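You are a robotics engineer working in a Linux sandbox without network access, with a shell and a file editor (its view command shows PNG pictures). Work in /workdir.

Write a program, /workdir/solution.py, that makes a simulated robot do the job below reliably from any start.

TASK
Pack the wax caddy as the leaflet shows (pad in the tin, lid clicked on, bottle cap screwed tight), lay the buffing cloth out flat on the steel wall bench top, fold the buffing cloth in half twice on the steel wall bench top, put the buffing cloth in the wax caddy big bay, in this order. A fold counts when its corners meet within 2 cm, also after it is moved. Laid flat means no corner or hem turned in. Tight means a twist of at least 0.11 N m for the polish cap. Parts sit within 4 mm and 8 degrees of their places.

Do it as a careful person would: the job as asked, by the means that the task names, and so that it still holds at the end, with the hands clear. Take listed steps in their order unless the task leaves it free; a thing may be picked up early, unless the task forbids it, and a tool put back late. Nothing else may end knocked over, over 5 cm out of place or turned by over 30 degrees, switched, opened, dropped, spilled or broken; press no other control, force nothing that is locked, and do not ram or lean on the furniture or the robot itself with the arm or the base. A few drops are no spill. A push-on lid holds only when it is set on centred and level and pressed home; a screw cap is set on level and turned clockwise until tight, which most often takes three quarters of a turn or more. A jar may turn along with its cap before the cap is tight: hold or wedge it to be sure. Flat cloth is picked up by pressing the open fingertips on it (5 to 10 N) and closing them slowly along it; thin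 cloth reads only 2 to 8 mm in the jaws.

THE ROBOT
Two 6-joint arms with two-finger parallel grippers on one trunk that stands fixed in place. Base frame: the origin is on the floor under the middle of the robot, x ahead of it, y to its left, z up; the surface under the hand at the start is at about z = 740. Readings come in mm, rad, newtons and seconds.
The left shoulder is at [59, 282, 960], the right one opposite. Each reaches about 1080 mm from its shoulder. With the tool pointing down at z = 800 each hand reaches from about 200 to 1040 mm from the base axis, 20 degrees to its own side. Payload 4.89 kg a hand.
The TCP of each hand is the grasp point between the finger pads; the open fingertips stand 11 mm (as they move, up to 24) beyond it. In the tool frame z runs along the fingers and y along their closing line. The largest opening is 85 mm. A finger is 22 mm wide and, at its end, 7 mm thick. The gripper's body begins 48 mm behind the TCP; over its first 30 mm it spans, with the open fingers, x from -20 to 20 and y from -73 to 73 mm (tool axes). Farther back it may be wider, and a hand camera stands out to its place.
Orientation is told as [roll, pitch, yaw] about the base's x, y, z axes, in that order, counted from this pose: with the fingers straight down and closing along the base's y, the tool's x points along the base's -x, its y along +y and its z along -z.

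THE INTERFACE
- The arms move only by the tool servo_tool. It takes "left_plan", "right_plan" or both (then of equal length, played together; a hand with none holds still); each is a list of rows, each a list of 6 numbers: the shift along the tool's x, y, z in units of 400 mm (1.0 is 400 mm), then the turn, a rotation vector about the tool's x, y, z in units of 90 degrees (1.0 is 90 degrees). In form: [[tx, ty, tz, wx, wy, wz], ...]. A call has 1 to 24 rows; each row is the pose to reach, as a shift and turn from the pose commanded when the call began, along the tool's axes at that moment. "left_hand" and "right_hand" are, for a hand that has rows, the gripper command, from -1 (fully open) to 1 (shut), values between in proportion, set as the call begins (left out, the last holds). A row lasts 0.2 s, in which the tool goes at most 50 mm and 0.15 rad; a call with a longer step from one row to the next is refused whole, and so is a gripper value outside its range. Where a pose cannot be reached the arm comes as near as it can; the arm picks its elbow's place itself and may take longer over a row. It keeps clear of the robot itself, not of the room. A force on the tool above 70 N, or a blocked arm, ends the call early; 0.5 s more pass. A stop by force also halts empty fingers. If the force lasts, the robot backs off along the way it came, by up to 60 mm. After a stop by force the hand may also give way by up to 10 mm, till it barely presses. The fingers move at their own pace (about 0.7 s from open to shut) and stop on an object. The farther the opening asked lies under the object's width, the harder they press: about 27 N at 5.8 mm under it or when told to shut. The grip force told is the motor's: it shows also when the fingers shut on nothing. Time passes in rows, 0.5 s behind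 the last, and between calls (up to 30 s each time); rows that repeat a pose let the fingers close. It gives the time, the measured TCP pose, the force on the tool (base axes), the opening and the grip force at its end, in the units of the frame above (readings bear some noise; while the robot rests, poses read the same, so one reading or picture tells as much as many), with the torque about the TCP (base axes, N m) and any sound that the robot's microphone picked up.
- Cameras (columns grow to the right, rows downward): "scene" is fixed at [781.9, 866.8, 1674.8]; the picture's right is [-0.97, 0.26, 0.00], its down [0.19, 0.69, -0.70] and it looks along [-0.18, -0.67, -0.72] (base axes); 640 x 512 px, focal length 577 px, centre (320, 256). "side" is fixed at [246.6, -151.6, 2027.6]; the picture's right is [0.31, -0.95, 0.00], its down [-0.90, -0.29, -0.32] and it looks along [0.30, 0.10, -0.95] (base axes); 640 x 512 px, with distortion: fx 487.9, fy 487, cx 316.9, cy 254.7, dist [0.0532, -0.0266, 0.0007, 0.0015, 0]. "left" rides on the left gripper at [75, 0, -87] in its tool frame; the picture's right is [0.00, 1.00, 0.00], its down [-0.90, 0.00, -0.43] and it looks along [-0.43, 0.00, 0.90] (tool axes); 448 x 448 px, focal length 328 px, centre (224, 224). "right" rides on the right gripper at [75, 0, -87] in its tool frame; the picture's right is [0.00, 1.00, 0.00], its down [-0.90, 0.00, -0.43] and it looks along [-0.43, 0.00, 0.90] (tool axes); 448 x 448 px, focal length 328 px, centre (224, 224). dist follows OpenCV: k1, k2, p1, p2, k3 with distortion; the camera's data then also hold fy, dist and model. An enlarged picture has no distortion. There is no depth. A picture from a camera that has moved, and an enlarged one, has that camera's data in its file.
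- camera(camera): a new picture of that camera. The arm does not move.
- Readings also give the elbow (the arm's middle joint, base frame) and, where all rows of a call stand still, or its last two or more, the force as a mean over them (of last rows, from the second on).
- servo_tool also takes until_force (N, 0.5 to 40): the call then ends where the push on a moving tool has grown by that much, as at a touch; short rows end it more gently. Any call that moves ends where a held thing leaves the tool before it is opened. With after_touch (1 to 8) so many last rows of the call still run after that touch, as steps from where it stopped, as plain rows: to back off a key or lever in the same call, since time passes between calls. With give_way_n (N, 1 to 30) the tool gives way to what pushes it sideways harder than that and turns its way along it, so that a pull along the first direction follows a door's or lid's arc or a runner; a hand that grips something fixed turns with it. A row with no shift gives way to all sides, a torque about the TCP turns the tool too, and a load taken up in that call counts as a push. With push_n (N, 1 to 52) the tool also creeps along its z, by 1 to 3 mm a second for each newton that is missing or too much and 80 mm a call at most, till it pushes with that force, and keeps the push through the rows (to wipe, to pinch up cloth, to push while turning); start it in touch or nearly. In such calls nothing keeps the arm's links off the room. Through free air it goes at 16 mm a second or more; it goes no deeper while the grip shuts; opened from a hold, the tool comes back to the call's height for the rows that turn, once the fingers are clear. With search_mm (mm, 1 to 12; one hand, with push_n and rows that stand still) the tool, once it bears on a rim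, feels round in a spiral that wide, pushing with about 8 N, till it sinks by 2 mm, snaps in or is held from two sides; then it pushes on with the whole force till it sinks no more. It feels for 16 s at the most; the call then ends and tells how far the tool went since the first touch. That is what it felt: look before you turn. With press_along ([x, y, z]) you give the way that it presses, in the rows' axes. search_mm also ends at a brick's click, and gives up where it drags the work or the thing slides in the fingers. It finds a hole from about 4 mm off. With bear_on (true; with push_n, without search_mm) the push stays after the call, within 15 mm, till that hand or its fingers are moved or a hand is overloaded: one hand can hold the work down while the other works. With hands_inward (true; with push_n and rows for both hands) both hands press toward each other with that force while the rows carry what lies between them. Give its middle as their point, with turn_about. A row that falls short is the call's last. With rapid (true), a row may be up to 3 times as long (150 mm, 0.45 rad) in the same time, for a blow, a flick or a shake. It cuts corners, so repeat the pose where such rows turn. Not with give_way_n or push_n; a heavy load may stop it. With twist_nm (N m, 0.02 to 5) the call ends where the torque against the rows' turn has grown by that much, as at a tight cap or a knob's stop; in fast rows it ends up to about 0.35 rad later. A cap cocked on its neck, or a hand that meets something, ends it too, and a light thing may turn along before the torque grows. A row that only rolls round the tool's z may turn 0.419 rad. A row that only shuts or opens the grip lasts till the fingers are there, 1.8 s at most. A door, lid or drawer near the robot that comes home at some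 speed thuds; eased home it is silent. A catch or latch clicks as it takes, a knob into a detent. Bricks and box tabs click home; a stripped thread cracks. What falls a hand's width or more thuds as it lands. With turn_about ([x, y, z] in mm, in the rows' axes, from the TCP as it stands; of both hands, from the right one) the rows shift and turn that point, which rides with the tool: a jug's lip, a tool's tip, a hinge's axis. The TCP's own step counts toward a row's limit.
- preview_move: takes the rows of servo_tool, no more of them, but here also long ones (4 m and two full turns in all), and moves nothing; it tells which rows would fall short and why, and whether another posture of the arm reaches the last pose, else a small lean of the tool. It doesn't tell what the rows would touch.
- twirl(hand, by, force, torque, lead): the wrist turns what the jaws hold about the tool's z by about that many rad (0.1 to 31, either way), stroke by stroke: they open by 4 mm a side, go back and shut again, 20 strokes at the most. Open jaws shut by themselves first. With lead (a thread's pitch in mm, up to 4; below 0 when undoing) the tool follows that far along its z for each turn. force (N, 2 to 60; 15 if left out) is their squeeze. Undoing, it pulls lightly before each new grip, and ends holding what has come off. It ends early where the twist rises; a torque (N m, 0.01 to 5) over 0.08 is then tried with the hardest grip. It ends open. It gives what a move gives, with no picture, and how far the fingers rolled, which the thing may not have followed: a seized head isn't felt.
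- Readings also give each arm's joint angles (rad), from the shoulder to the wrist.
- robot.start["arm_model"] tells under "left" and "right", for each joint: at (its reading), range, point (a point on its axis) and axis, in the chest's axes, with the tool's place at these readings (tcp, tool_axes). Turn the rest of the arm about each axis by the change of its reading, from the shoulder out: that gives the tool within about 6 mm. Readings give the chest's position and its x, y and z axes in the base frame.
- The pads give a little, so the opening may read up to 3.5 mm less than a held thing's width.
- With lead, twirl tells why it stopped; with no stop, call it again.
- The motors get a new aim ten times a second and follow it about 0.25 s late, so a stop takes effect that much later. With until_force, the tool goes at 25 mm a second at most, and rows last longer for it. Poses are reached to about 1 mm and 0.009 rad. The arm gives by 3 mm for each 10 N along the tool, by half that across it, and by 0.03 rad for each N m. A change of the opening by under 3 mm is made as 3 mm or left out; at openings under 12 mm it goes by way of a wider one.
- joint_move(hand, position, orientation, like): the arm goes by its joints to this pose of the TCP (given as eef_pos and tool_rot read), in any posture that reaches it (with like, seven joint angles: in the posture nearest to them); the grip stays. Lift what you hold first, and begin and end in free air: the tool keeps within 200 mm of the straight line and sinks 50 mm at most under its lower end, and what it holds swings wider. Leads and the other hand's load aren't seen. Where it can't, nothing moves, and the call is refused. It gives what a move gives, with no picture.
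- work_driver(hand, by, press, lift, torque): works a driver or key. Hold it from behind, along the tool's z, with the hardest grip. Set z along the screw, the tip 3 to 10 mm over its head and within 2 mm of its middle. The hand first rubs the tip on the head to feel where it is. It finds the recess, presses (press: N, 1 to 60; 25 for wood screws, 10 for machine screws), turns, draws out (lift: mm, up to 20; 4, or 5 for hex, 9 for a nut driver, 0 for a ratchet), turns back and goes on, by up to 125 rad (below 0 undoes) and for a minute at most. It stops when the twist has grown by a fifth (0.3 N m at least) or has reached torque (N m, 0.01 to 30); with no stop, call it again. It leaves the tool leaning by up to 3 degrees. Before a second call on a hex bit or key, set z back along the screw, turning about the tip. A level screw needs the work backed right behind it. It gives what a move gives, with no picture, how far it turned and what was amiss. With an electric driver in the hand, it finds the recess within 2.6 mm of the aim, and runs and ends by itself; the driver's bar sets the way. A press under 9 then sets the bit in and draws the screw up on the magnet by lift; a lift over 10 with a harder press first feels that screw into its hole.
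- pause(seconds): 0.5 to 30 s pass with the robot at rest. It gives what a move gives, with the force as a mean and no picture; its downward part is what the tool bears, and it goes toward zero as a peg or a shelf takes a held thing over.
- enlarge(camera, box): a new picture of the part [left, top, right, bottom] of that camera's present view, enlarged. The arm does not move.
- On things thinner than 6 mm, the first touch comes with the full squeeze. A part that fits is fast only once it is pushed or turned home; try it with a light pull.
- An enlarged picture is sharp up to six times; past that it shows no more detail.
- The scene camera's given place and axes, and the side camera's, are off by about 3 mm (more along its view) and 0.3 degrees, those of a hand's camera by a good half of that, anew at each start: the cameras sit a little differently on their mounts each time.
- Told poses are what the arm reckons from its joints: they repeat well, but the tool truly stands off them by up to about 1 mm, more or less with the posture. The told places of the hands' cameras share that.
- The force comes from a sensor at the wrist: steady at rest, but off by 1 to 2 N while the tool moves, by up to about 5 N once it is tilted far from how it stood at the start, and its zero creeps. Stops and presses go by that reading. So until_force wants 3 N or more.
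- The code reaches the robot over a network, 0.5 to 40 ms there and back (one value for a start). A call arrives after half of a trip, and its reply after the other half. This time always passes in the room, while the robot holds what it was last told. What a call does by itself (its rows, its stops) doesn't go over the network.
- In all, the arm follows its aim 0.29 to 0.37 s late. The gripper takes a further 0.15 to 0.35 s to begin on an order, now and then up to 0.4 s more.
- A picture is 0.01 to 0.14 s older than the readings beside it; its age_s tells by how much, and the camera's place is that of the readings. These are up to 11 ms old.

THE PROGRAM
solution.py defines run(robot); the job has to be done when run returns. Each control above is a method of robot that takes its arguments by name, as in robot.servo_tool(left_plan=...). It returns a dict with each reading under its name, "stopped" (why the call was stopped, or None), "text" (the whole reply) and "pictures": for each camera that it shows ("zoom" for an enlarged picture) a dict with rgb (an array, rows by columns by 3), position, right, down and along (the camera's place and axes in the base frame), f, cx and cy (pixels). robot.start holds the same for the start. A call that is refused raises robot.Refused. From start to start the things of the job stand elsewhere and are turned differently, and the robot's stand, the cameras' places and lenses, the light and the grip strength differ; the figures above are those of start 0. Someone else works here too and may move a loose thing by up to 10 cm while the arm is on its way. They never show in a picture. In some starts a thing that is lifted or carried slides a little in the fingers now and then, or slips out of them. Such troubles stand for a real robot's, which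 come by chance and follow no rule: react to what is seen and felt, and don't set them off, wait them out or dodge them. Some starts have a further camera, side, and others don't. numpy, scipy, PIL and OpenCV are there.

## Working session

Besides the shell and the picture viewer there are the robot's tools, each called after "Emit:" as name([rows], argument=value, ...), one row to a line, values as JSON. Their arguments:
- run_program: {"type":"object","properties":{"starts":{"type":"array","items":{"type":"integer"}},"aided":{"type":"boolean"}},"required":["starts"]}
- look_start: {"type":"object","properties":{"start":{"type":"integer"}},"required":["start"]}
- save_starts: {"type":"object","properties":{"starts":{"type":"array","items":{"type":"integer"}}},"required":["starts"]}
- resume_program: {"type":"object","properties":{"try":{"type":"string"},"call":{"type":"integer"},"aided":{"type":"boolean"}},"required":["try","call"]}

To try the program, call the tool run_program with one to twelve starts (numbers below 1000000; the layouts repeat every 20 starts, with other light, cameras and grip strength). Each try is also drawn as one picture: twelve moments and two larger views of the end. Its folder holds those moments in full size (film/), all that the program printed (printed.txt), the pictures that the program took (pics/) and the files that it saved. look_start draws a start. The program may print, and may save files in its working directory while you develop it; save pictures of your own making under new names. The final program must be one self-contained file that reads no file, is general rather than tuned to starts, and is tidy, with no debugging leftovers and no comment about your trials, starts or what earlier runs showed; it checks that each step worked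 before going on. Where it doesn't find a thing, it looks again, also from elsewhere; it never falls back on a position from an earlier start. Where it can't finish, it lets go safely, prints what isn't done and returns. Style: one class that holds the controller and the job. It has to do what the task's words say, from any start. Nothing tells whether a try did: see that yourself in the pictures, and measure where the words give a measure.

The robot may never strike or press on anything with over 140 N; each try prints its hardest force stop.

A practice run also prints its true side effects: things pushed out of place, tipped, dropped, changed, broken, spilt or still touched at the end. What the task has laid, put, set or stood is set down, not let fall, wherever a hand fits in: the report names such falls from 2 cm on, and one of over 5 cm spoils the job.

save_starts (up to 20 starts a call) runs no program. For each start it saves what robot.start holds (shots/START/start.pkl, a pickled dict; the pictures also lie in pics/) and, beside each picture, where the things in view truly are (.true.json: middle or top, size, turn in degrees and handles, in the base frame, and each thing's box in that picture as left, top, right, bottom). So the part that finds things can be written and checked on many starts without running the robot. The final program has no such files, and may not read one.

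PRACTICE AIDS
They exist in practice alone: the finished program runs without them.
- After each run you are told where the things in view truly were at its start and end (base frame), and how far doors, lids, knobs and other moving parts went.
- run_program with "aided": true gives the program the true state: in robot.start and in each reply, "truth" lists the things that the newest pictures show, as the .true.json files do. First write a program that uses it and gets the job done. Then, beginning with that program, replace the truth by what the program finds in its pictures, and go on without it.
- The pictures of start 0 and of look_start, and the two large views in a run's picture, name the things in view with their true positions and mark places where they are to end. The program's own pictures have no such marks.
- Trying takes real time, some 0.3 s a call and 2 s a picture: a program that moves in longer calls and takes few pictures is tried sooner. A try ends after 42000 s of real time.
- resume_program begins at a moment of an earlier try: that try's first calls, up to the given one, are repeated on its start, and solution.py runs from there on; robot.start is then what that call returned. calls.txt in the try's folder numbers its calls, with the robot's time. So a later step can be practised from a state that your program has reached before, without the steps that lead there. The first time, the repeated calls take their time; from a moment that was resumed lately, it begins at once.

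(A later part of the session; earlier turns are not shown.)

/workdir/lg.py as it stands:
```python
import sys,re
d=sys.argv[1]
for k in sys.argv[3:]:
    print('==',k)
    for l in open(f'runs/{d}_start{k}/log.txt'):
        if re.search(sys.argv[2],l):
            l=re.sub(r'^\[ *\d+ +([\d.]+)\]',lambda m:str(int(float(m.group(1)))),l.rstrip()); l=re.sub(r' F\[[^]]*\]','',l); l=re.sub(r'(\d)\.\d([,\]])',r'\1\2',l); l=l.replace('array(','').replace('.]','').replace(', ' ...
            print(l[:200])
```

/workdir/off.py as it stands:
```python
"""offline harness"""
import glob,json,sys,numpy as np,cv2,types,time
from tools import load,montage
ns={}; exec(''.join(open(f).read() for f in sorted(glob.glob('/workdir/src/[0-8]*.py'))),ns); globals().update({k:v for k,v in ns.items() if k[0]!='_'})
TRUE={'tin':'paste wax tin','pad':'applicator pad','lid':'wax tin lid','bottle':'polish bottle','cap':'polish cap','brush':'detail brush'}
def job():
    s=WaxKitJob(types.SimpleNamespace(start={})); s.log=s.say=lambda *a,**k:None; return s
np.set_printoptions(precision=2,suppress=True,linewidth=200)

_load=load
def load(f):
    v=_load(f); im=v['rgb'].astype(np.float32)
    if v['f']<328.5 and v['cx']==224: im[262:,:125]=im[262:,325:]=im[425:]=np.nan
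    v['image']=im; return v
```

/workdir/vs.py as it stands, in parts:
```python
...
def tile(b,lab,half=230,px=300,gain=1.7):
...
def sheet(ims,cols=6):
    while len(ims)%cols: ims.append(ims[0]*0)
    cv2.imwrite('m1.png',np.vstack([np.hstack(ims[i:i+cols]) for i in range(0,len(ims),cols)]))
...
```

View /workdir/m1.png

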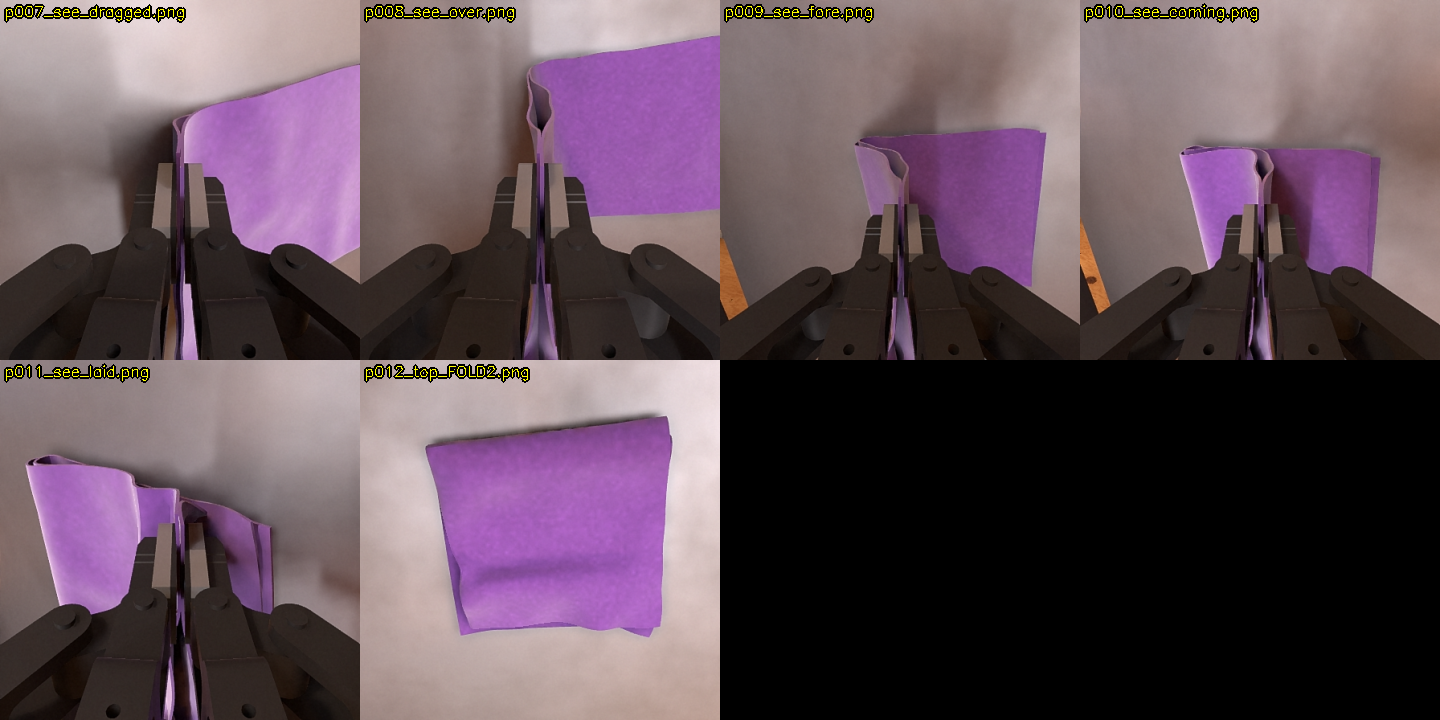

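```bash
cd /workdir
cat vs.py; python3 lg.py 026 'VIEW|HOIST|SPREAD|FLIP|HAUL|taut|trailed' 52 53 54 55 56 57 | cut -c1-170
```

```text
"""python3 vs.py run start[:first[:last[:step]]] ... : plan views of the cloth at each VIEW"""
from off import *
import re
def tile(b,lab,half=230,px=300,gain=1.7):
    v=load(b); s=job(); T=v['known'].get('buffing cloth') if 'known' in v else v['cloth']; m=np.array(T['centre'][:2]); p=2*half/px
    pts=s.grid(m-half,m+half,p)[:px,:px]; im=np.nan_to_num(s.sample(v,pts,741))
    g=im.mean(-1); mask=s.tint(cv2.GaussianBlur(im,(0,0),1),'purple')>.5
    g=cv2.GaussianBlur(g,(0,0),.7); mu=np.median(g[mask]) if mask.any() else 100
    o=np.where(mask,np.clip(150+(g/mu-1)*420,0,255),255).astype(np.uint8); im=cv2.cvtColor(o,cv2.COLOR_GRAY2BGR)
    for i,c in enumerate(T['own_corners']):
        q=((np.array(c[:2])-(m-half))/p).astype(int); cv2.circle(im,(int(q[1]),int(q[0])),3,(0,0,255),1); cv2.putText(im,'%d'%i+(':%d'%(c[2]-740) if c[2]>743 else ''),(int(q[1])+3,int(q[0])+12),0,.4,(0,0,255),1)
    cv2.putText(im,lab,(3,12),0,.42,(200,0,0),1); cv2.rectangle(im,(0,0),(px-1,px-1),(0,0,0),1); return im
def sheet(ims,cols=6):
    while len(ims)%cols: ims.append(ims[0]*0)
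    cv2.imwrite('m1.png',np.vstack([np.hstack(ims[i:i+cols]) for i in range(0,len(ims),cols)]))
if __name__=='__main__':
    ims=[]
    for a in sys.argv[2:]:
        k,*sl=a.split(':'); d=f'runs/{sys.argv[1]}_start{k}'; L=open(d+'/log.txt').read().split('\n'); V=[]
        for i,l in enumerate(L):
            m=re.search(r'VIEW p(\d+) ([\d.]+)',l)
            if m:
                act=next((re.search('HOIST|SPREAD|HAUL|GAUGE|UNTUCK|FLIP|TUG',x).group(0) for x in L[i+1:i+6] if re.search('HOIST|SPREAD|HAUL|GAUGE|UNTUCK|FLIP|TUG',x)),'')
                V.append((glob.glob(d+'/p%03d_*.png'%int(m.group(1)))[0],f'{k}/{len(V)} {m.group(2)} then {act}'))
        for b,lab in V[slice(*[int(x) if x else None for x in sl]) if sl else slice(None)]: ims.append(tile(b,lab))
    sheet(ims)
== 52
332 VIEW p46 0.303 0.3 788.0 3.8T3 4.2 4.4 4.8 5.8 [[820,312,741],[888,264,761],[696,204,742],[711,327,741]]
332 HOIST [710.2 325] 3.8
354 trailed [0.7 0] | l [728,173,771] o2.4 g29.0
365 VIEW p51 0.428 0.43 774.0 0.7T2 3.5 4.1 7.8T1 8.7 [[604,87,746],[565,-10,742],[478,25,741],[684,103,741]]
365 HOIST [478.2  23] 0.7
387 VIEW p56 0.429 0.43 773.0 0.4T2 3.8 4.0 5.0 8.4 [[596,85,746],[558,-12,742],[475,23,741],[676,100,741]]
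387 HOIST [474.2  21] 2.4
402 trailed [-0.7 -0] | l [402,-153,770] o1.9 g29.9
414 VIEW p61 0.320 0.32 780.0 2.6 3.0 3.7 4.6 7.0 [[642,-40,741],[464,-133,741],[401,-172,741],[584,39,767]]
414 HOIST [658.8 -16] 3.0
434 trailed [-0.7  0] | r [401,171,769] o1.9 g29.7
448 VIEW p66 0.410 0.42 773.0 2.3 2.4T2 3.8 4.5 4.6T0 [[429,209,741],[531,72,770],[621,-66,749],[546,25,741]]
448 HOIST [622.6 -68. ] 2.4
466 trailed [ 0.7 -0] | r [728,-151,770] o1.9 g29.5
478 VIEW p71 0.405 0.42 768.0 2.0 3.1T2 4.2 4.3 6.5T1 [[522,91,741],[500,-47,755],[751,-180,749],[607,21,741]]
478 HOIST [493.2  87] 2.0
497 trailed [0.7 0] | l [728,172,769] o1.9 g8.5
509 VIEW p76 0.325 0.34 773.0 1.7T0 2.7T2 2.7 2.9 4.2 [[754,120,741],[565,47,754],[507,-68,741],[559,66,741]]
509 HOIST [755.4 120] 1.7
525 trailed [-0.7 -0] | l [401,-153,771] o2.9 g27.5
538 VIEW p81 0.373 0.38 779.0 0.3T0 1.5T2 3.4 4.4 6.7 [[475,-169,741],[492,-28,748],[561,79,743],[559,-86,741]]
538 SPREAD
562 trailed [-0.7 -0] | l [404,-154,770] o2.9 g12.3
574 VIEW p86 0.344 0.35 774.0 0.6T0 1.3T1 2.7 8.7 9.1 [[676,19,741],[511,26,741],[374,-130,769],[575,-81,741]]
574 HOIST [676.5  19] 0.6
596 trailed [-0.7  0] | r [405,175,770] o1.9 g6.3
610 VIEW p91 0.385 0.4 768.0 1.3T2 1.6T0 3.3 4.3T1 5.2 [[392,207,743],[593,53,741],[640,-86,741],[540,69,741]]
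610 HOIST [642.1 -86] 1.3
627 trailed [ 0.7 -0] | r [728,-153,771] o2.4 g30.1
639 VIEW p96 0.344 0.35 770.0 3.2 3.7 4.6 6.2 7.0 [[543,114,741],[595,-6,741],[695,-174,750],[545,-47,741]]
639 HOIST [510.6 -73] 3.2
659 trailed [ 0.7 -0] | r [727,-152,771] o3.1 g29.4
671 VIEW p101 0.279 0.29 786.0 1.5T2 2.4 2.7 5.3 10.0 [[606,-184,741],[642,-135,743],[664,60,744],[707,-117,741]]
671 SPREAD
687 taut 262 | l [564,140,1091] o2.4 g9.3 | r [564,-121,1090] o3.6 g29.6
697 trailed [0.7 0] | l [727,173,770] o2.4 g9.2
709 VIEW p106 0.459 0.47 764.0 0.4T1 1.7T0 2.1T2 4.0 7.5 [[492,-94,744],[504,93,741],[768,200,746],[588,8,741]]
709 SPREAD
726 taut 185 | l [562,102,1085] o2.4 g29.5 | r [566,-82,1086] o2.4 g20.4 stopped in row 2 (left hand): the force on the tool changed by as much
745 VIEW p111 0.915 0.91 754.0 1.6T0 2.3T2 3.3 4.3 4.9 [[636,-149,741],[363,-98,741],[353,159,748],[594,73,745]]
745 FLIP
762 taut 212 | l [564,117,1087] o2.4 g9.5 | r [563,-94,1086] o2.9 g6.6 stopped in row 3 (right hand): the force on the tool changed by as muc
== 53
370 VIEW p45 0.298 0.3 806.0 1.4T3 3.1 5.2 5.3 8.9 [[852,398,741],[908,325,759],[739,238,741],[780,383,742]]
370 HOIST [780.1 384] 1.4
391 trailed [0.7 0] | l [728,172,769] o2.9 g4.9
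403 VIEW p50 0.729 0.73 771.0 0.3T1 0.5T2 1.2T3 5.5 [[570,58,741],[527,-126,741],[462,161,741],[752,201,741]]
403 SPREAD
419 taut 201 | l [563,111,1088] o2.9 g5.4 | r [563,-90,1088] o1.7 g31.2 stopped in row 4 (left hand): the force on the tool changed by as much
438 VIEW p55 0.956 0.95 756.0 0.7T1 1.3T3 1.3T0 4.5T2 [[634,-156,741],[343,-131,741],[347,123,741],[635,131,741]]
438 SPREAD
451 taut 213 | l [565,116,1088] o2.4 g31.6 | r [566,-96,1088] o2.4 g31.0 stopped in row 5 (left hand): the force on the tool changed by as much
471 VIEW p60 0.984 0.98 750.0 0.8T0 0.9T1 1.4T3 3.0T2 [[777,-139,741],[484,-115,741],[492,164,741],[782,152,741]]
471 HAUL
489 VIEW p65 0.998 0.99 747.0 0.5T0 0.9T1 1.5T3 2.3T2 [[672,-136,741],[376,-119,741],[385,170,741],[678,155,741]]
== 54
357 VIEW p63 0.306 0.32 805.0 0.6T3 6.4 6.9 9.4 10.2 [[730,356,741],[790,302,760],[607,227,741],[675,401,741]]
357 HOIST [677.6 394] 0.6
375 trailed [0.7 0] | l [615,172,769] o2.4 g28.6
387 VIEW p68 0.667 0.68 770.0 1.0T1 1.5T3 6.3 [[513,56,741],[401,-111,742],[463,29,741],[638,209,741]]
387 HOIST [ 402.9 -115] 1.0
403 trailed [-0.7 -0] | r [291,-153,770] o2.4 g28.9
416 VIEW p73 0.624 0.63 770.0 0.6T1 2.2T3 4.5 6.0 [[492,-36,741],[265,-178,742],[455,-24,741],[517,112,751]]
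416 HOIST [520.1 110] 2.2
435 trailed [0.7 0] | l [616,172,770] o2.9 g7.5
446 VIEW p78 0.533 0.55 785.0 1.6T1 2.3T3 6.4 7.6 [[522,1,741],[400,-63,743],[463,128,741],[638,203,750]]
446 HOIST [402.4 -68. ] 1.6
462 trailed [-0.7 -0] | r [291,-155,770] o1.9 g28.9
476 VIEW p83 0.858 0.87 767.0 0.6T1 1.1T0 2.3T3 6.5 [[549,-162,741],[261,-181,743],[379,12,741],[515,119,751]]
476 SPREAD
492 taut 198 | l [453,108,1088] o2.9 g4.3 | r [453,-89,1088] o2.4 g26.0 stopped in row 3 (right hand): the force on the tool changed by as muc
512 VIEW p88 0.898 0.91 767.0 0.8T2 2.2T3 2.2T1 2.4T0 4.9 [[667,-124,741],[376,-114,745],[402,173,741],[647,165,747]]
512 HAUL
529 VIEW p93 0.895 0.9 766.0 0.3T2 1.8T1 2.0T0 2.5T3 5.0 [[561,-120,741],[267,-117,745],[292,172,741],[532,165,746]]
529 SPREAD
541 taut 198 | l [453,108,1087] o2.9 g28.9 | r [452,-89,1089] o2.4 g29.1 stopped in row 4 (left hand): the force on the tool changed by as much
560 VIEW p98 0.872 0.89 763.0 0.5T2 1.2T1 1.9T0 6.1 6.4 [[537,-117,741],[242,-131,742],[241,159,741],[492,124,741]]
560 FLIP
577 taut 198 | l [452,108,1088] o2.9 g29.0 | r [453,-89,1089] o2.9 g5.8 stopped in row 3 (left hand): the force on the tool changed by as much
594 VIEW p103 0.761 0.76 770.0 0.9T0 2.6T3 7.5 7.6 [[431,-97,741],[634,-105,742],[627,129,757],[482,190,741]]
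594 SPREAD
610 taut 198 | l [453,109,1088] o2.4 g12.0 | r [453,-89,1088] o2.9 g7.3 stopped in row 3 (left hand): the force on the tool changed by as much
629 VIEW p108 0.967 0.98 749.0 1.3T0 1.7T2 3.6T1 3.9 5.0 [[237,-127,741],[528,-126,741],[532,164,741],[265,140,741]]
629 HAUL
647 VIEW p113 0.979 1.0 751.0 1.3T0 1.4T2 3.2T1 4.6 5.2 [[342,-126,741],[637,-128,742],[641,166,742],[367,142,741]]
647 SPREAD
665 taut 213 | l [454,116,1089] o2.9 g7.9 | r [453,-96,1089] o2.4 g28.8 stopped in row 5 (left hand): the force on the tool changed by as much
684 VIEW p118 0.963 0.98 750.0 1.7T2 1.7T0 3.0T1 4.9 5.3 [[370,-139,742],[661,-133,741],[662,156,742],[395,130,741]]
684 FLIP
704 taut 212 | l [452,116,1087] o2.4 g28.7 | r [453,-95,1088] o2.9 g6.8 stopped in row 3 (left hand): the force on the tool changed by as much
720 VIEW p123 0.746 0.75 766.0 1.0T2 5.6 5.8 5.8 7.2 [[261,-128,742],[263,137,745],[455,171,741],[449,-104,753]]
720 SPREAD
736 taut 210 | l [453,115,1088] o1.9 g4.6 | r [453,-95,1088] o3.2 g4.8 stopped in row 5 (left hand): the force on the tool changed by as much
755 VIEW p128 0.949 0.96 767.0 2.2T2 2.7T0 5.6 6.1 6.2 [[393,-153,741],[392,128,767],[670,146,741],[664,-111,755]]
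755 HOIST [673.1 141. ] 2.2
774 trailed [0.7 0] | l [615,172,769] o1.6 g3.6
== 55
336 VIEW p42 0.341 0.34 794.0 0.3T3 6.5 6.7 7.9T1 8.2 [[864,307,741],[932,271,755],[759,172,742],[762,339,741]]
336 HOIST [762.3 337] 0.3
354 trailed [0.7 0] | l [729,170,769] o2.4 g36.7
367 VIEW p47 0.723 0.73 769.0 0.5T3 0.8T1 1.0T0 5.1 5.2 [[729,-91,741],[438,-42,742],[589,-2,741],[749,201,741]]
367 SPREAD
386 taut 217 | l [566,118,1088] o2.4 g4.9 | r [565,-98,1087] o2.4 g15.0 stopped in row 4 (right hand): the force on the tool changed by as muc
405 VIEW p52 0.979 0.99 750.0 0.5T1 0.5T2 0.9T0 1.7T3 [[357,-135,741],[338,153,741],[630,182,741],[649,-108,741]]
== 56
331 VIEW p46 0.307 0.31 802.0 1.3T3 6.3 6.3T0 6.7T1 7.6 [[801,490,741],[815,385,758],[606,362,741],[727,507,741]]
331 HOIST [725.3 505] 1.3
353 trailed [0.7 0] | l [623,217,769] o2.7 g13.9
364 VIEW p51 0.439 0.45 773.0 1.0T3 1.1T1 6.1 6.2 7.1 [[568,87,741],[423,22,742],[414,113,741],[650,241,741]]
364 HOIST [422.5  19] 1.1
383 trailed [-0.7 -0] | l [297,-109,770] o3.5 g9.7
394 VIEW p56 0.499 0.5 765.0 0.2T0 2.7T2 3.1 4.7 5.5T3 [[439,134,741],[313,-122,741],[273,-26,741],[507,62,746]]
394 SPREAD
412 taut 262 | l [462,184,1090] o0.8 g0.1 | r [461,-77,1090] o3.2 g33.7
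422 trailed [0.7 0] | l [624,216,770] o0.8 g0.1
433 VIEW p61 0.294 0.3 783.0 0.7T0 2.3 4.0 4.1 7.8 [[358,-121,741],[535,-117,741],[466,-134,767],[406,-66,742]]
433 HOIST [ 355.9 -123] 0.7
451 trailed [ 0.7 -0] | r [625,-108,769] o2.4 g12.2
463 VIEW p66 0.312 0.31 781.0 0.9T0 3.2T3 5.8 7.3 7.9 [[603,-146,741],[547,-41,758],[632,20,741],[458,57,767]]
463 SPREAD
478 taut 169 | l [462,137,1086] o2.4 g15.0 | r [460,-31,1086] o2.4 g33.7 stopped in row 2 (right hand): the force on the tool changed by as muc
496 VIEW p71 0.968 0.97 748.0 0.7T2 1.5T1 1.7T3 2.0T0 [[244,-67,741],[530,-87,741],[553,200,743],[260,217,743]]
496 HAUL
514 VIEW p76 0.981 0.98 747.0 1.0T2 1.3T1 1.4T0 1.5T3 [[348,-63,741],[638,-91,741],[661,202,743],[367,219,743]]
== 57
307 VIEW p41 0.306 0.31 801.0 0.1T3 5.9 7.4T1 10.7 11.5 [[784,355,741],[851,304,755],[657,223,741],[699,378,741]]
307 HOIST [696.5 377] 0.1
327 trailed [0.7 0] | l [666,174,771] o2.9 g5.8
338 VIEW p46 0.589 0.6 783.0 0.6T3 0.7T2 0.9T1 3.0T0 6.5 [[563,-47,741],[545,-109,741],[409,140,741],[691,194,742]]
338 SPREAD
355 taut 189 | l [503,104,1087] o1.9 g37.7 | r [503,-84,1087] o2.6 g32.6 stopped in row 3 (left hand): the force on the tool changed by as much
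375 VIEW p51 0.859 0.86 776.0 0.5T3 1.6T2 3.4 6.6T1 9.4 [[544,-116,769],[305,-128,744],[290,150,741],[582,115,742]]
375 FLIP
388 taut 212 | l [502,115,1088] o2.6 g37.8 | r [501,-97,1087] o2.6 g37.5 stopped in row 4 (left hand): the force on the tool changed by as much
406 VIEW p56 0.799 0.8 763.0 1.6T1 2.3T0 4.4 5.0 [[510,-153,744],[523,138,741],[320,142,743],[331,-111,742]]
406 SPREAD
418 taut 212 | l [503,115,1088] o2.6 g38.3 | r [502,-96,1089] o2.6 g38.0 stopped in row 5 (right hand): the force on the tool changed by as muc
440 VIEW p61 0.989 1.0 749.0 0.8T2 1.0T1 1.7T0 2.9T3 [[713,-135,741],[716,156,741],[423,167,741],[423,-128,741]]
```

```bash
cd /workdir; python3 vs.py 026 52:0:4 53:0:2 54:0:4 55:0:2 56:0:4 57:0:2 58:0:3 59:0:3 60:0:3 61:0:3 62:0:3 63:0:3
```

```text
(no output)
```

View /workdir/m1.png

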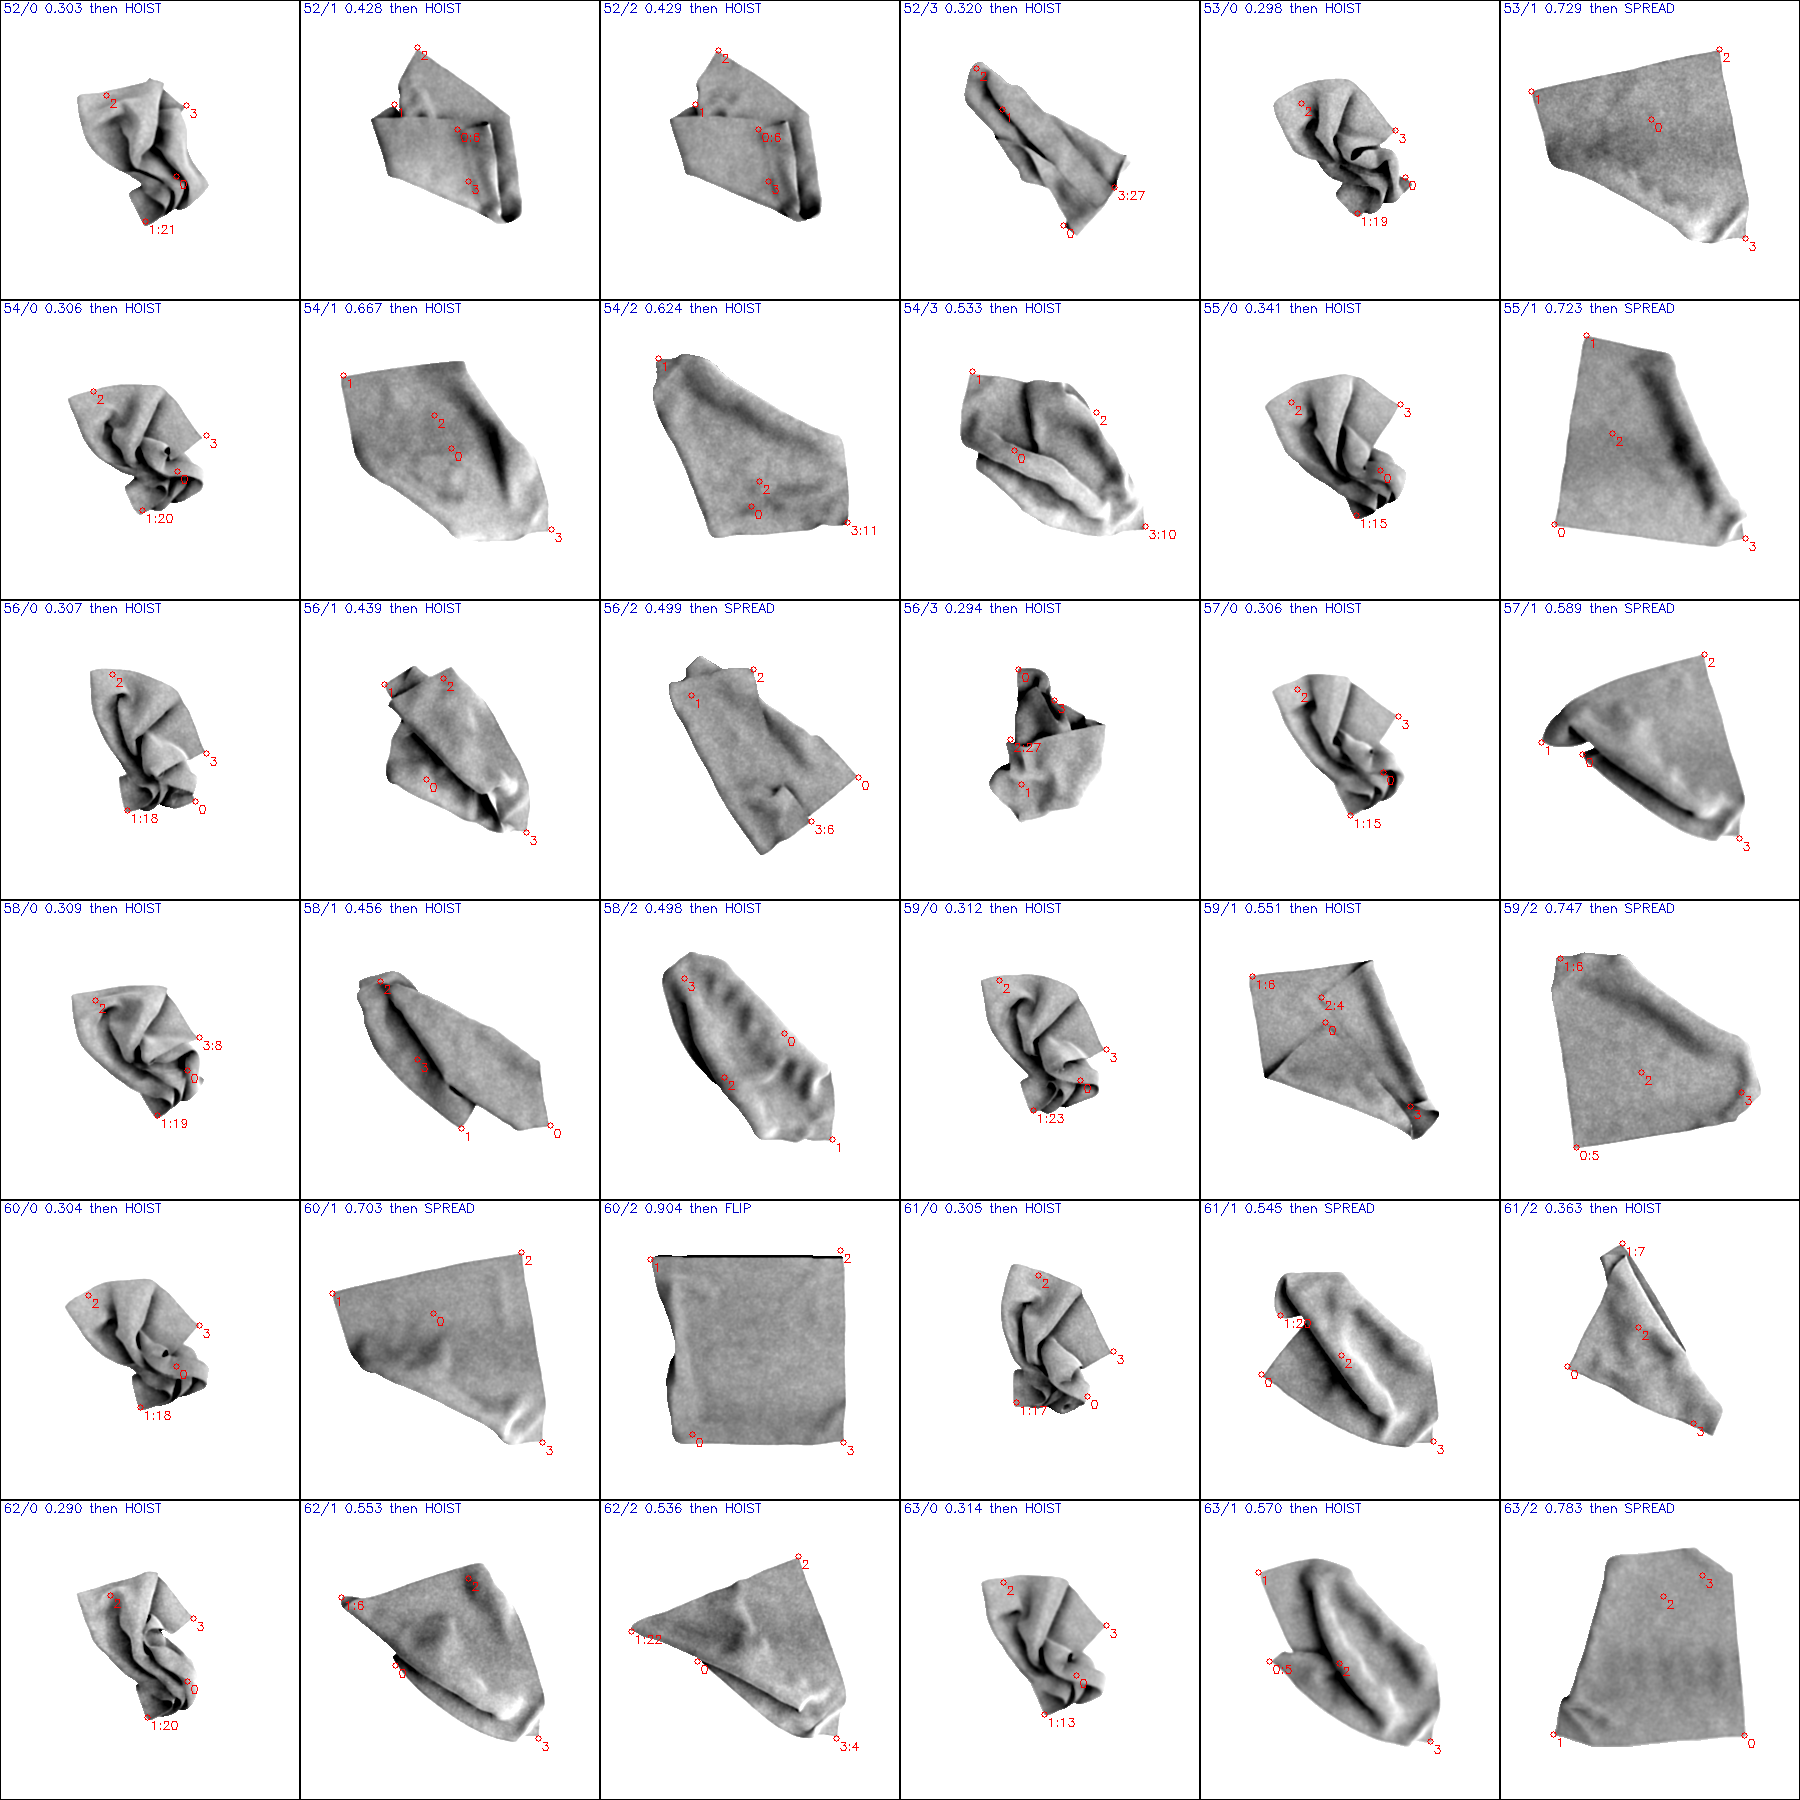

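```bash
cd /workdir; sed -n '/def hoist/,/def hem_hold/p' runs/019_start40/solution.py; sed -n '/def trail/,/def hoist/p' runs/019_start40/solution.py | head -24; cat exps/v2.py | head -90 | cut -c1-220; ls runs/014_start0 | grep '_0.png' | tr '\n' ' '
```

```text
    def hoist(self, corner, inset):
        """Shakes the cloth out by one point; gives where that comes to lie, or None."""
        xy = corner.xy + (inset + 6) * corner.inward
        yaw = self.wrap(self.bearing(corner.inward) - QUARTER, np.pi)
        hand = min(HANDS, key=lambda hand: self.stretch(hand, xy) + 10 * self.awkward(hand, xy, yaw))
        self.park(OTHER[hand])
        return self.trail(hand, corner.inward) if self.pinch({hand: (xy, yaw)}, 36) else None

    def hem_hold(self, left, right, inset):
    def trail(self, hand, body):
        """Hangs the cloth from one hand and lays it down by drawing it over the bench; body: where it lay."""
        start = self.pose(hand)

        def plan(forward):
            yaw = start[5] + self.wrap(self.bearing(-forward) - self.bearing(body))
            ends = self.work - 260 * forward, self.work + 230 * forward
            return 20 * abs(yaw - start[5]) + sum(self.awkward(hand, xy, yaw) for xy in ends), yaw, forward, *ends
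        _, yaw, forward, first, last = min(map(plan, DIAGONALS), key=lambda option: option[0])
        self.move(hand, self.raised(hand, 860), *self.detour(hand, self.at(first, 1130, yaw), 1130),
                  self.at(first + 30 * forward, 1080, yaw), self.at(last - 60 * forward, 800, yaw),
                  self.at(last, 770, yaw), step=40)
        self.say("trailed %s" % forward, [hand])  # dev
        self.stand({hand: 46})
        self.lift_off([hand])
        return last + 30 * forward

    def hoist(self, corner, inset):
def cloth_points(s,pic):
    im=cv2.GaussianBlur(pic['rgb'],(3,3),0).astype(int); m=(im[...,2]-im[...,1]>18)&(im[...,0]-im[...,1]>4)&(im[...,2]>1.25*im[...,1])&(im[...,0]>1.12*im[...,1])
    n,lab,st,_=cv2.connectedComponentsWithStats(m.astype(np.uint8)); m=lab==1+np.argmax(st[1:,4])
    v,u=np.nonzero(m); return s.unproject(pic,np.c_[u,v],742)
def eye(s,xy,dx,dy,H):
    p=np.array([0,0,0,-np.arctan2(dy,H),.235+np.arctan2(dx,H),0]); p[:3]=np.array([xy[0]+dx,xy[1]+dy,740+H])-s.axes(p)@[75,0,-87]; return p
def shot(s,hand,name,xy,half):
    R=s.axes(s.pose(hand)); cam=dict(position=s.pose(hand)[:3]+R@[75,0,-87],right=R@[0,1,0],down=R@[-.902,0,-.431],along=R@[-.431,0,.902],f=328,cx=224,cy=224)
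    c=s.project(cam,[*xy,740]); r=min(223,half*328/np.linalg.norm(cam['position']-[*xy,740])); c=np.clip(c,r,448-r)
    pic=s.picture(hand,[c[0]-r,c[1]-r,c[0]+r,c[1]+r]); s.keep(name,pic); return pic
def look(s,name,xy,hand='left',multi=True,half=230):
    other='right' if hand=='left' else 'left'
    s.fly({hand:[s.raised(hand,900),eye(s,xy,0,0,520)],other:[s.raised(other,900),s.at([450,380*SIDE[other]],1000,0)]},{hand:85})
    P=cloth_points(s,shot(s,hand,name+'_0',xy,half+60)); c=(P.min(0)+P.max(0))/2
    if multi:
        for i,(dx,dy) in enumerate([(-190,0),(0,-190),(190,0),(0,190)]):
            s.fly({hand:[eye(s,c,dx,dy,410)]}); shot(s,hand,f'{name}_{i+1}',c,half)
    return P,s.corners(name)
def held(s,hands): return all(s.opening(h)>.7 for h in hands)
def touch(s,spots,g,n=7):
    s.fly({h:[s.at(xy,max(900,min(s.pose(h)[2],950)),yaw),s.at(xy,820,yaw)] for h,(xy,yaw) in spots.items()},{h:g for h in spots})
    s.follow({h:[s.at(xy,744+s.tip(g),yaw)] for h,(xy,yaw) in spots.items()},step=25)
    s.stand({h:g for h in spots},rows=3,push_n=n)
def pinch(s,spots,g):
    touch(s,spots,g); s.log('spots',{h:(xy.round(),round(float(np.degrees(y)))) for h,(xy,y) in spots.items()},g)
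    s.stand({h:0 for h in spots},rows=2,push_n=7); s.say('shut')
    if held(s,spots): return True
    s.stand({h:g for h in spots},rows=2,push_n=4); s.follow({h:[s.raised(h,830)] for h in spots},step=25); return False
def rot(v,a): return np.array([[np.cos(a),-np.sin(a)],[np.sin(a),np.cos(a)]])@v
def ang(v): return np.arctan2(v[1],v[0])
def tilted(s,tipxy,tipz,yaw,towards,tilt):
    """fingertips at the point, fingers leaning so that they point towards this horizontal direction"""
    R=Rotation.from_rotvec(np.array([towards[1],-towards[0],0])*tilt)*Rotation.from_euler('z',yaw)
    e=R.as_euler('xyz'); e[2]=yaw+s.wrap(e[2]-yaw)
    return np.array([*(np.array([*tipxy,tipz])-R.apply([0,0,-24.3])),*e])
def exposure(s,P,C):
    out=[]
    for c in C:
        d=np.linalg.norm(P-c[:2],axis=1); dens=max(1,(np.linalg.norm(P-P.mean(0),axis=1)<20).sum())
        f=(d<20).sum()/dens; b=s.unit(P[d<35].mean(0)-c[:2]) if (d<35).any() else np.array([1.,0])
        out.append((abs(f-.25)+max(0,c[2]-742)/60,b))
    return out
def order(a,b):
    k=lambda l,r:np.sum((l-ARM_BASE['left'])**2)+np.sum((r-ARM_BASE['right'])**2)
    return k(a,b)<k(b,a)
def spread(s,P,C,kind,yc):
    E=exposure(s,P,C); far=lambda i:max(0,120-np.linalg.norm(C[i,:2]-C[(i+1)%4,:2]))/50
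    i=min(range(4),key=lambda i:E[i][0]+E[(i+1)%4][0]+far(i)); j=(i+1)%4
    if not order(C[i,:2],C[j,:2]): i,j=j,i
    s.log('expo',[round(float(e[0]),2) for e in E],'pair',i,j,kind)
    a,b=C[i,:2],C[j,:2]; u=s.unit(a-b); n=np.array([u[1],-u[0]]); sg=1 if n@(E[i][1]+E[j][1])>0 else -1
    g=36; A,B=(16,30) if kind[0]=='P' else (30,12)
    spots={}
    for h,k in (('left',i),('right',j)):
        bis=E[k][1]; inward=rot(bis,-SIDE[h]*sg*np.pi/4); body=rot(bis,SIDE[h]*sg*np.pi/4)
        turn=ang(u)-np.pi/2; turn+=s.wrap(ang(body*sg)-turn)
        spots[h]=(C[k,:2]+inward*A+body*B,turn-(SIDE[h]*np.pi/2 if kind[0]=='P' else 0))
    if not pinch(s,spots,g): return None
    yaw={h:-SIDE[h]*np.pi/2 if kind[0]=='P' else 0 for h in HANDS}
    mid=(spots['left'][0]+spots['right'][0])/2; d=max(135,np.linalg.norm(spots['left'][0]-spots['right'][0])*.95); t0=s.wrap(ang(u)-np.pi/2)
    x0=s.bench[0]+60 if sg>0 else s.bench[0]-360
    def both(x,z,d,tilt=0): return {h:tilted(s,[x,yc+SIDE[h]*d/2],z,yaw[h],[-sg,0],tilt) for h in HANDS}
    up=[{h:s.at(mid+(np.array([s.bench[0]-150,yc])-mid)*f+rot([0,SIDE[h]*d/2],t0*(1-f)),z,yaw[h]+(spots[h][1]-yaw[h])*(1-f)) for h in HANDS} for f,z in ((0,860),(0,1060),(.33,1090),(.67,1090),(1,1090))]
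    s.follow({h:[w[h] for w in up] for h in HANDS},step=40); s.say('lifted')
    if held(s,HANDS):
        s.follow({h:[p] for h,p in both(s.bench[0]-150,1066,300).items()},step=5,until_force=3); s.say('taut')
    d=np.linalg.norm(s.pose('left')[:2]-s.pose('right')[:2]); s.log('width',d); d-=8
    t=.45 if kind=='Pt' else 0
    way=[both(x0,1066,d),both(x0,990,d),both(x0-sg*280,790,d,t),both(x0-sg*340,770,d,t),both(x0-sg*340,748 if t else 741,d,t)]
    s.follow({h:[w[h] for w in way] for h in HANDS},step=35); s.say('laid')
    if kind=='Pt':
        s.follow({h:[p] for h,p in both(x0-sg*352,756,d,t).items()},grips={h:30 for h in HANDS},step=4)
    else:
        s.stand({h:g+4 for h in HANDS},rows=3,push_n=5); s.say('open')
        sh={h:np.array([0,SIDE[h]*(g/2+5),0,0,0,0]) if kind=='Q' else np.array([-sg*(g/2+5),SIDE[h]*4,0,0,0,0]) for h in HANDS}
        s.follow({h:[s.pose(h)+sh[h]] for h in HANDS},step=6,push_n=5); s.say('spread')
    s.follow({h:[s.raised(h,830)] for h in HANDS},step=25)
    return np.array([x0-sg*210,yc]),sg
def haul(s,P,C,sg):
    """press on the trailing corners and drag back"""
    ends={h:P[np.argmax(P@[sg,SIDE[h]])] for h in HANDS}
    touch(s,{h:(ends[h]-np.array([sg,SIDE[h]])*20,0) for h in HANDS},10,5); s.say('on')
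    s.follow({h:[s.pose(h)+[sg*110,SIDE[h]*3,0,0,0,0]] for h in HANDS},step=12,push_n=5); s.say('hauled')
    s.follow({h:[s.raised(h,830)] for h in HANDS},step=25)
def fold(s,a,b,g,inset,length,centre,turn,lead,tilt):
    """a, b: ends of the fold line; turn: where the line ends up (0 = along y); lead: +-1 drag direction"""
    if turn==0 and a[1]<b[1] or turn!=0 and a[0]<b[0]: a,b=b,a
    u=s.unit(a-b); t0=ang(u)-np.pi/2; base={h:-SIDE[h]*np.pi/2 for h in HANDS}
    if turn: base={h:np.pi/2 for h in HANDS}
    spots={'left':(a-u*inset,t0+base['left']),'right':(b+u*inset,t0+base['right'])}
a0_0.png b_0.png c0_0.png c1m_0.png c2_0.png d0_0.png d2_0.png f1_0.png f2_0.png f3_0.png 
```

```bash
cd /workdir; python3 - <<'E'
from vs import *
import os
ims=[]
for d in sorted(glob.glob('runs/014_start*')):
    for t in ('b','c0','c1'):
        f=d+'/%s_0.png'%t
        ims.append(tile(f,d[9:]+' '+t,px=260) if os.path.exists(f) else np.zeros((260,260,3),np.uint8))
sheet(ims,6)
E
```

```text
Traceback (most recent call last):
  File "<stdin>", line 7, in <module>
  File "/workdir/vs.py", line 5, in tile
    v=load(b); s=job(); T=v['known'].get('buffing cloth') if 'known' in v else v['cloth']; m=np.array(T['centre'][:2]); p=2*half/px
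                                                                                                      ~^^^^^^^^^^
TypeError: 'NoneType' object is not subscriptable
```

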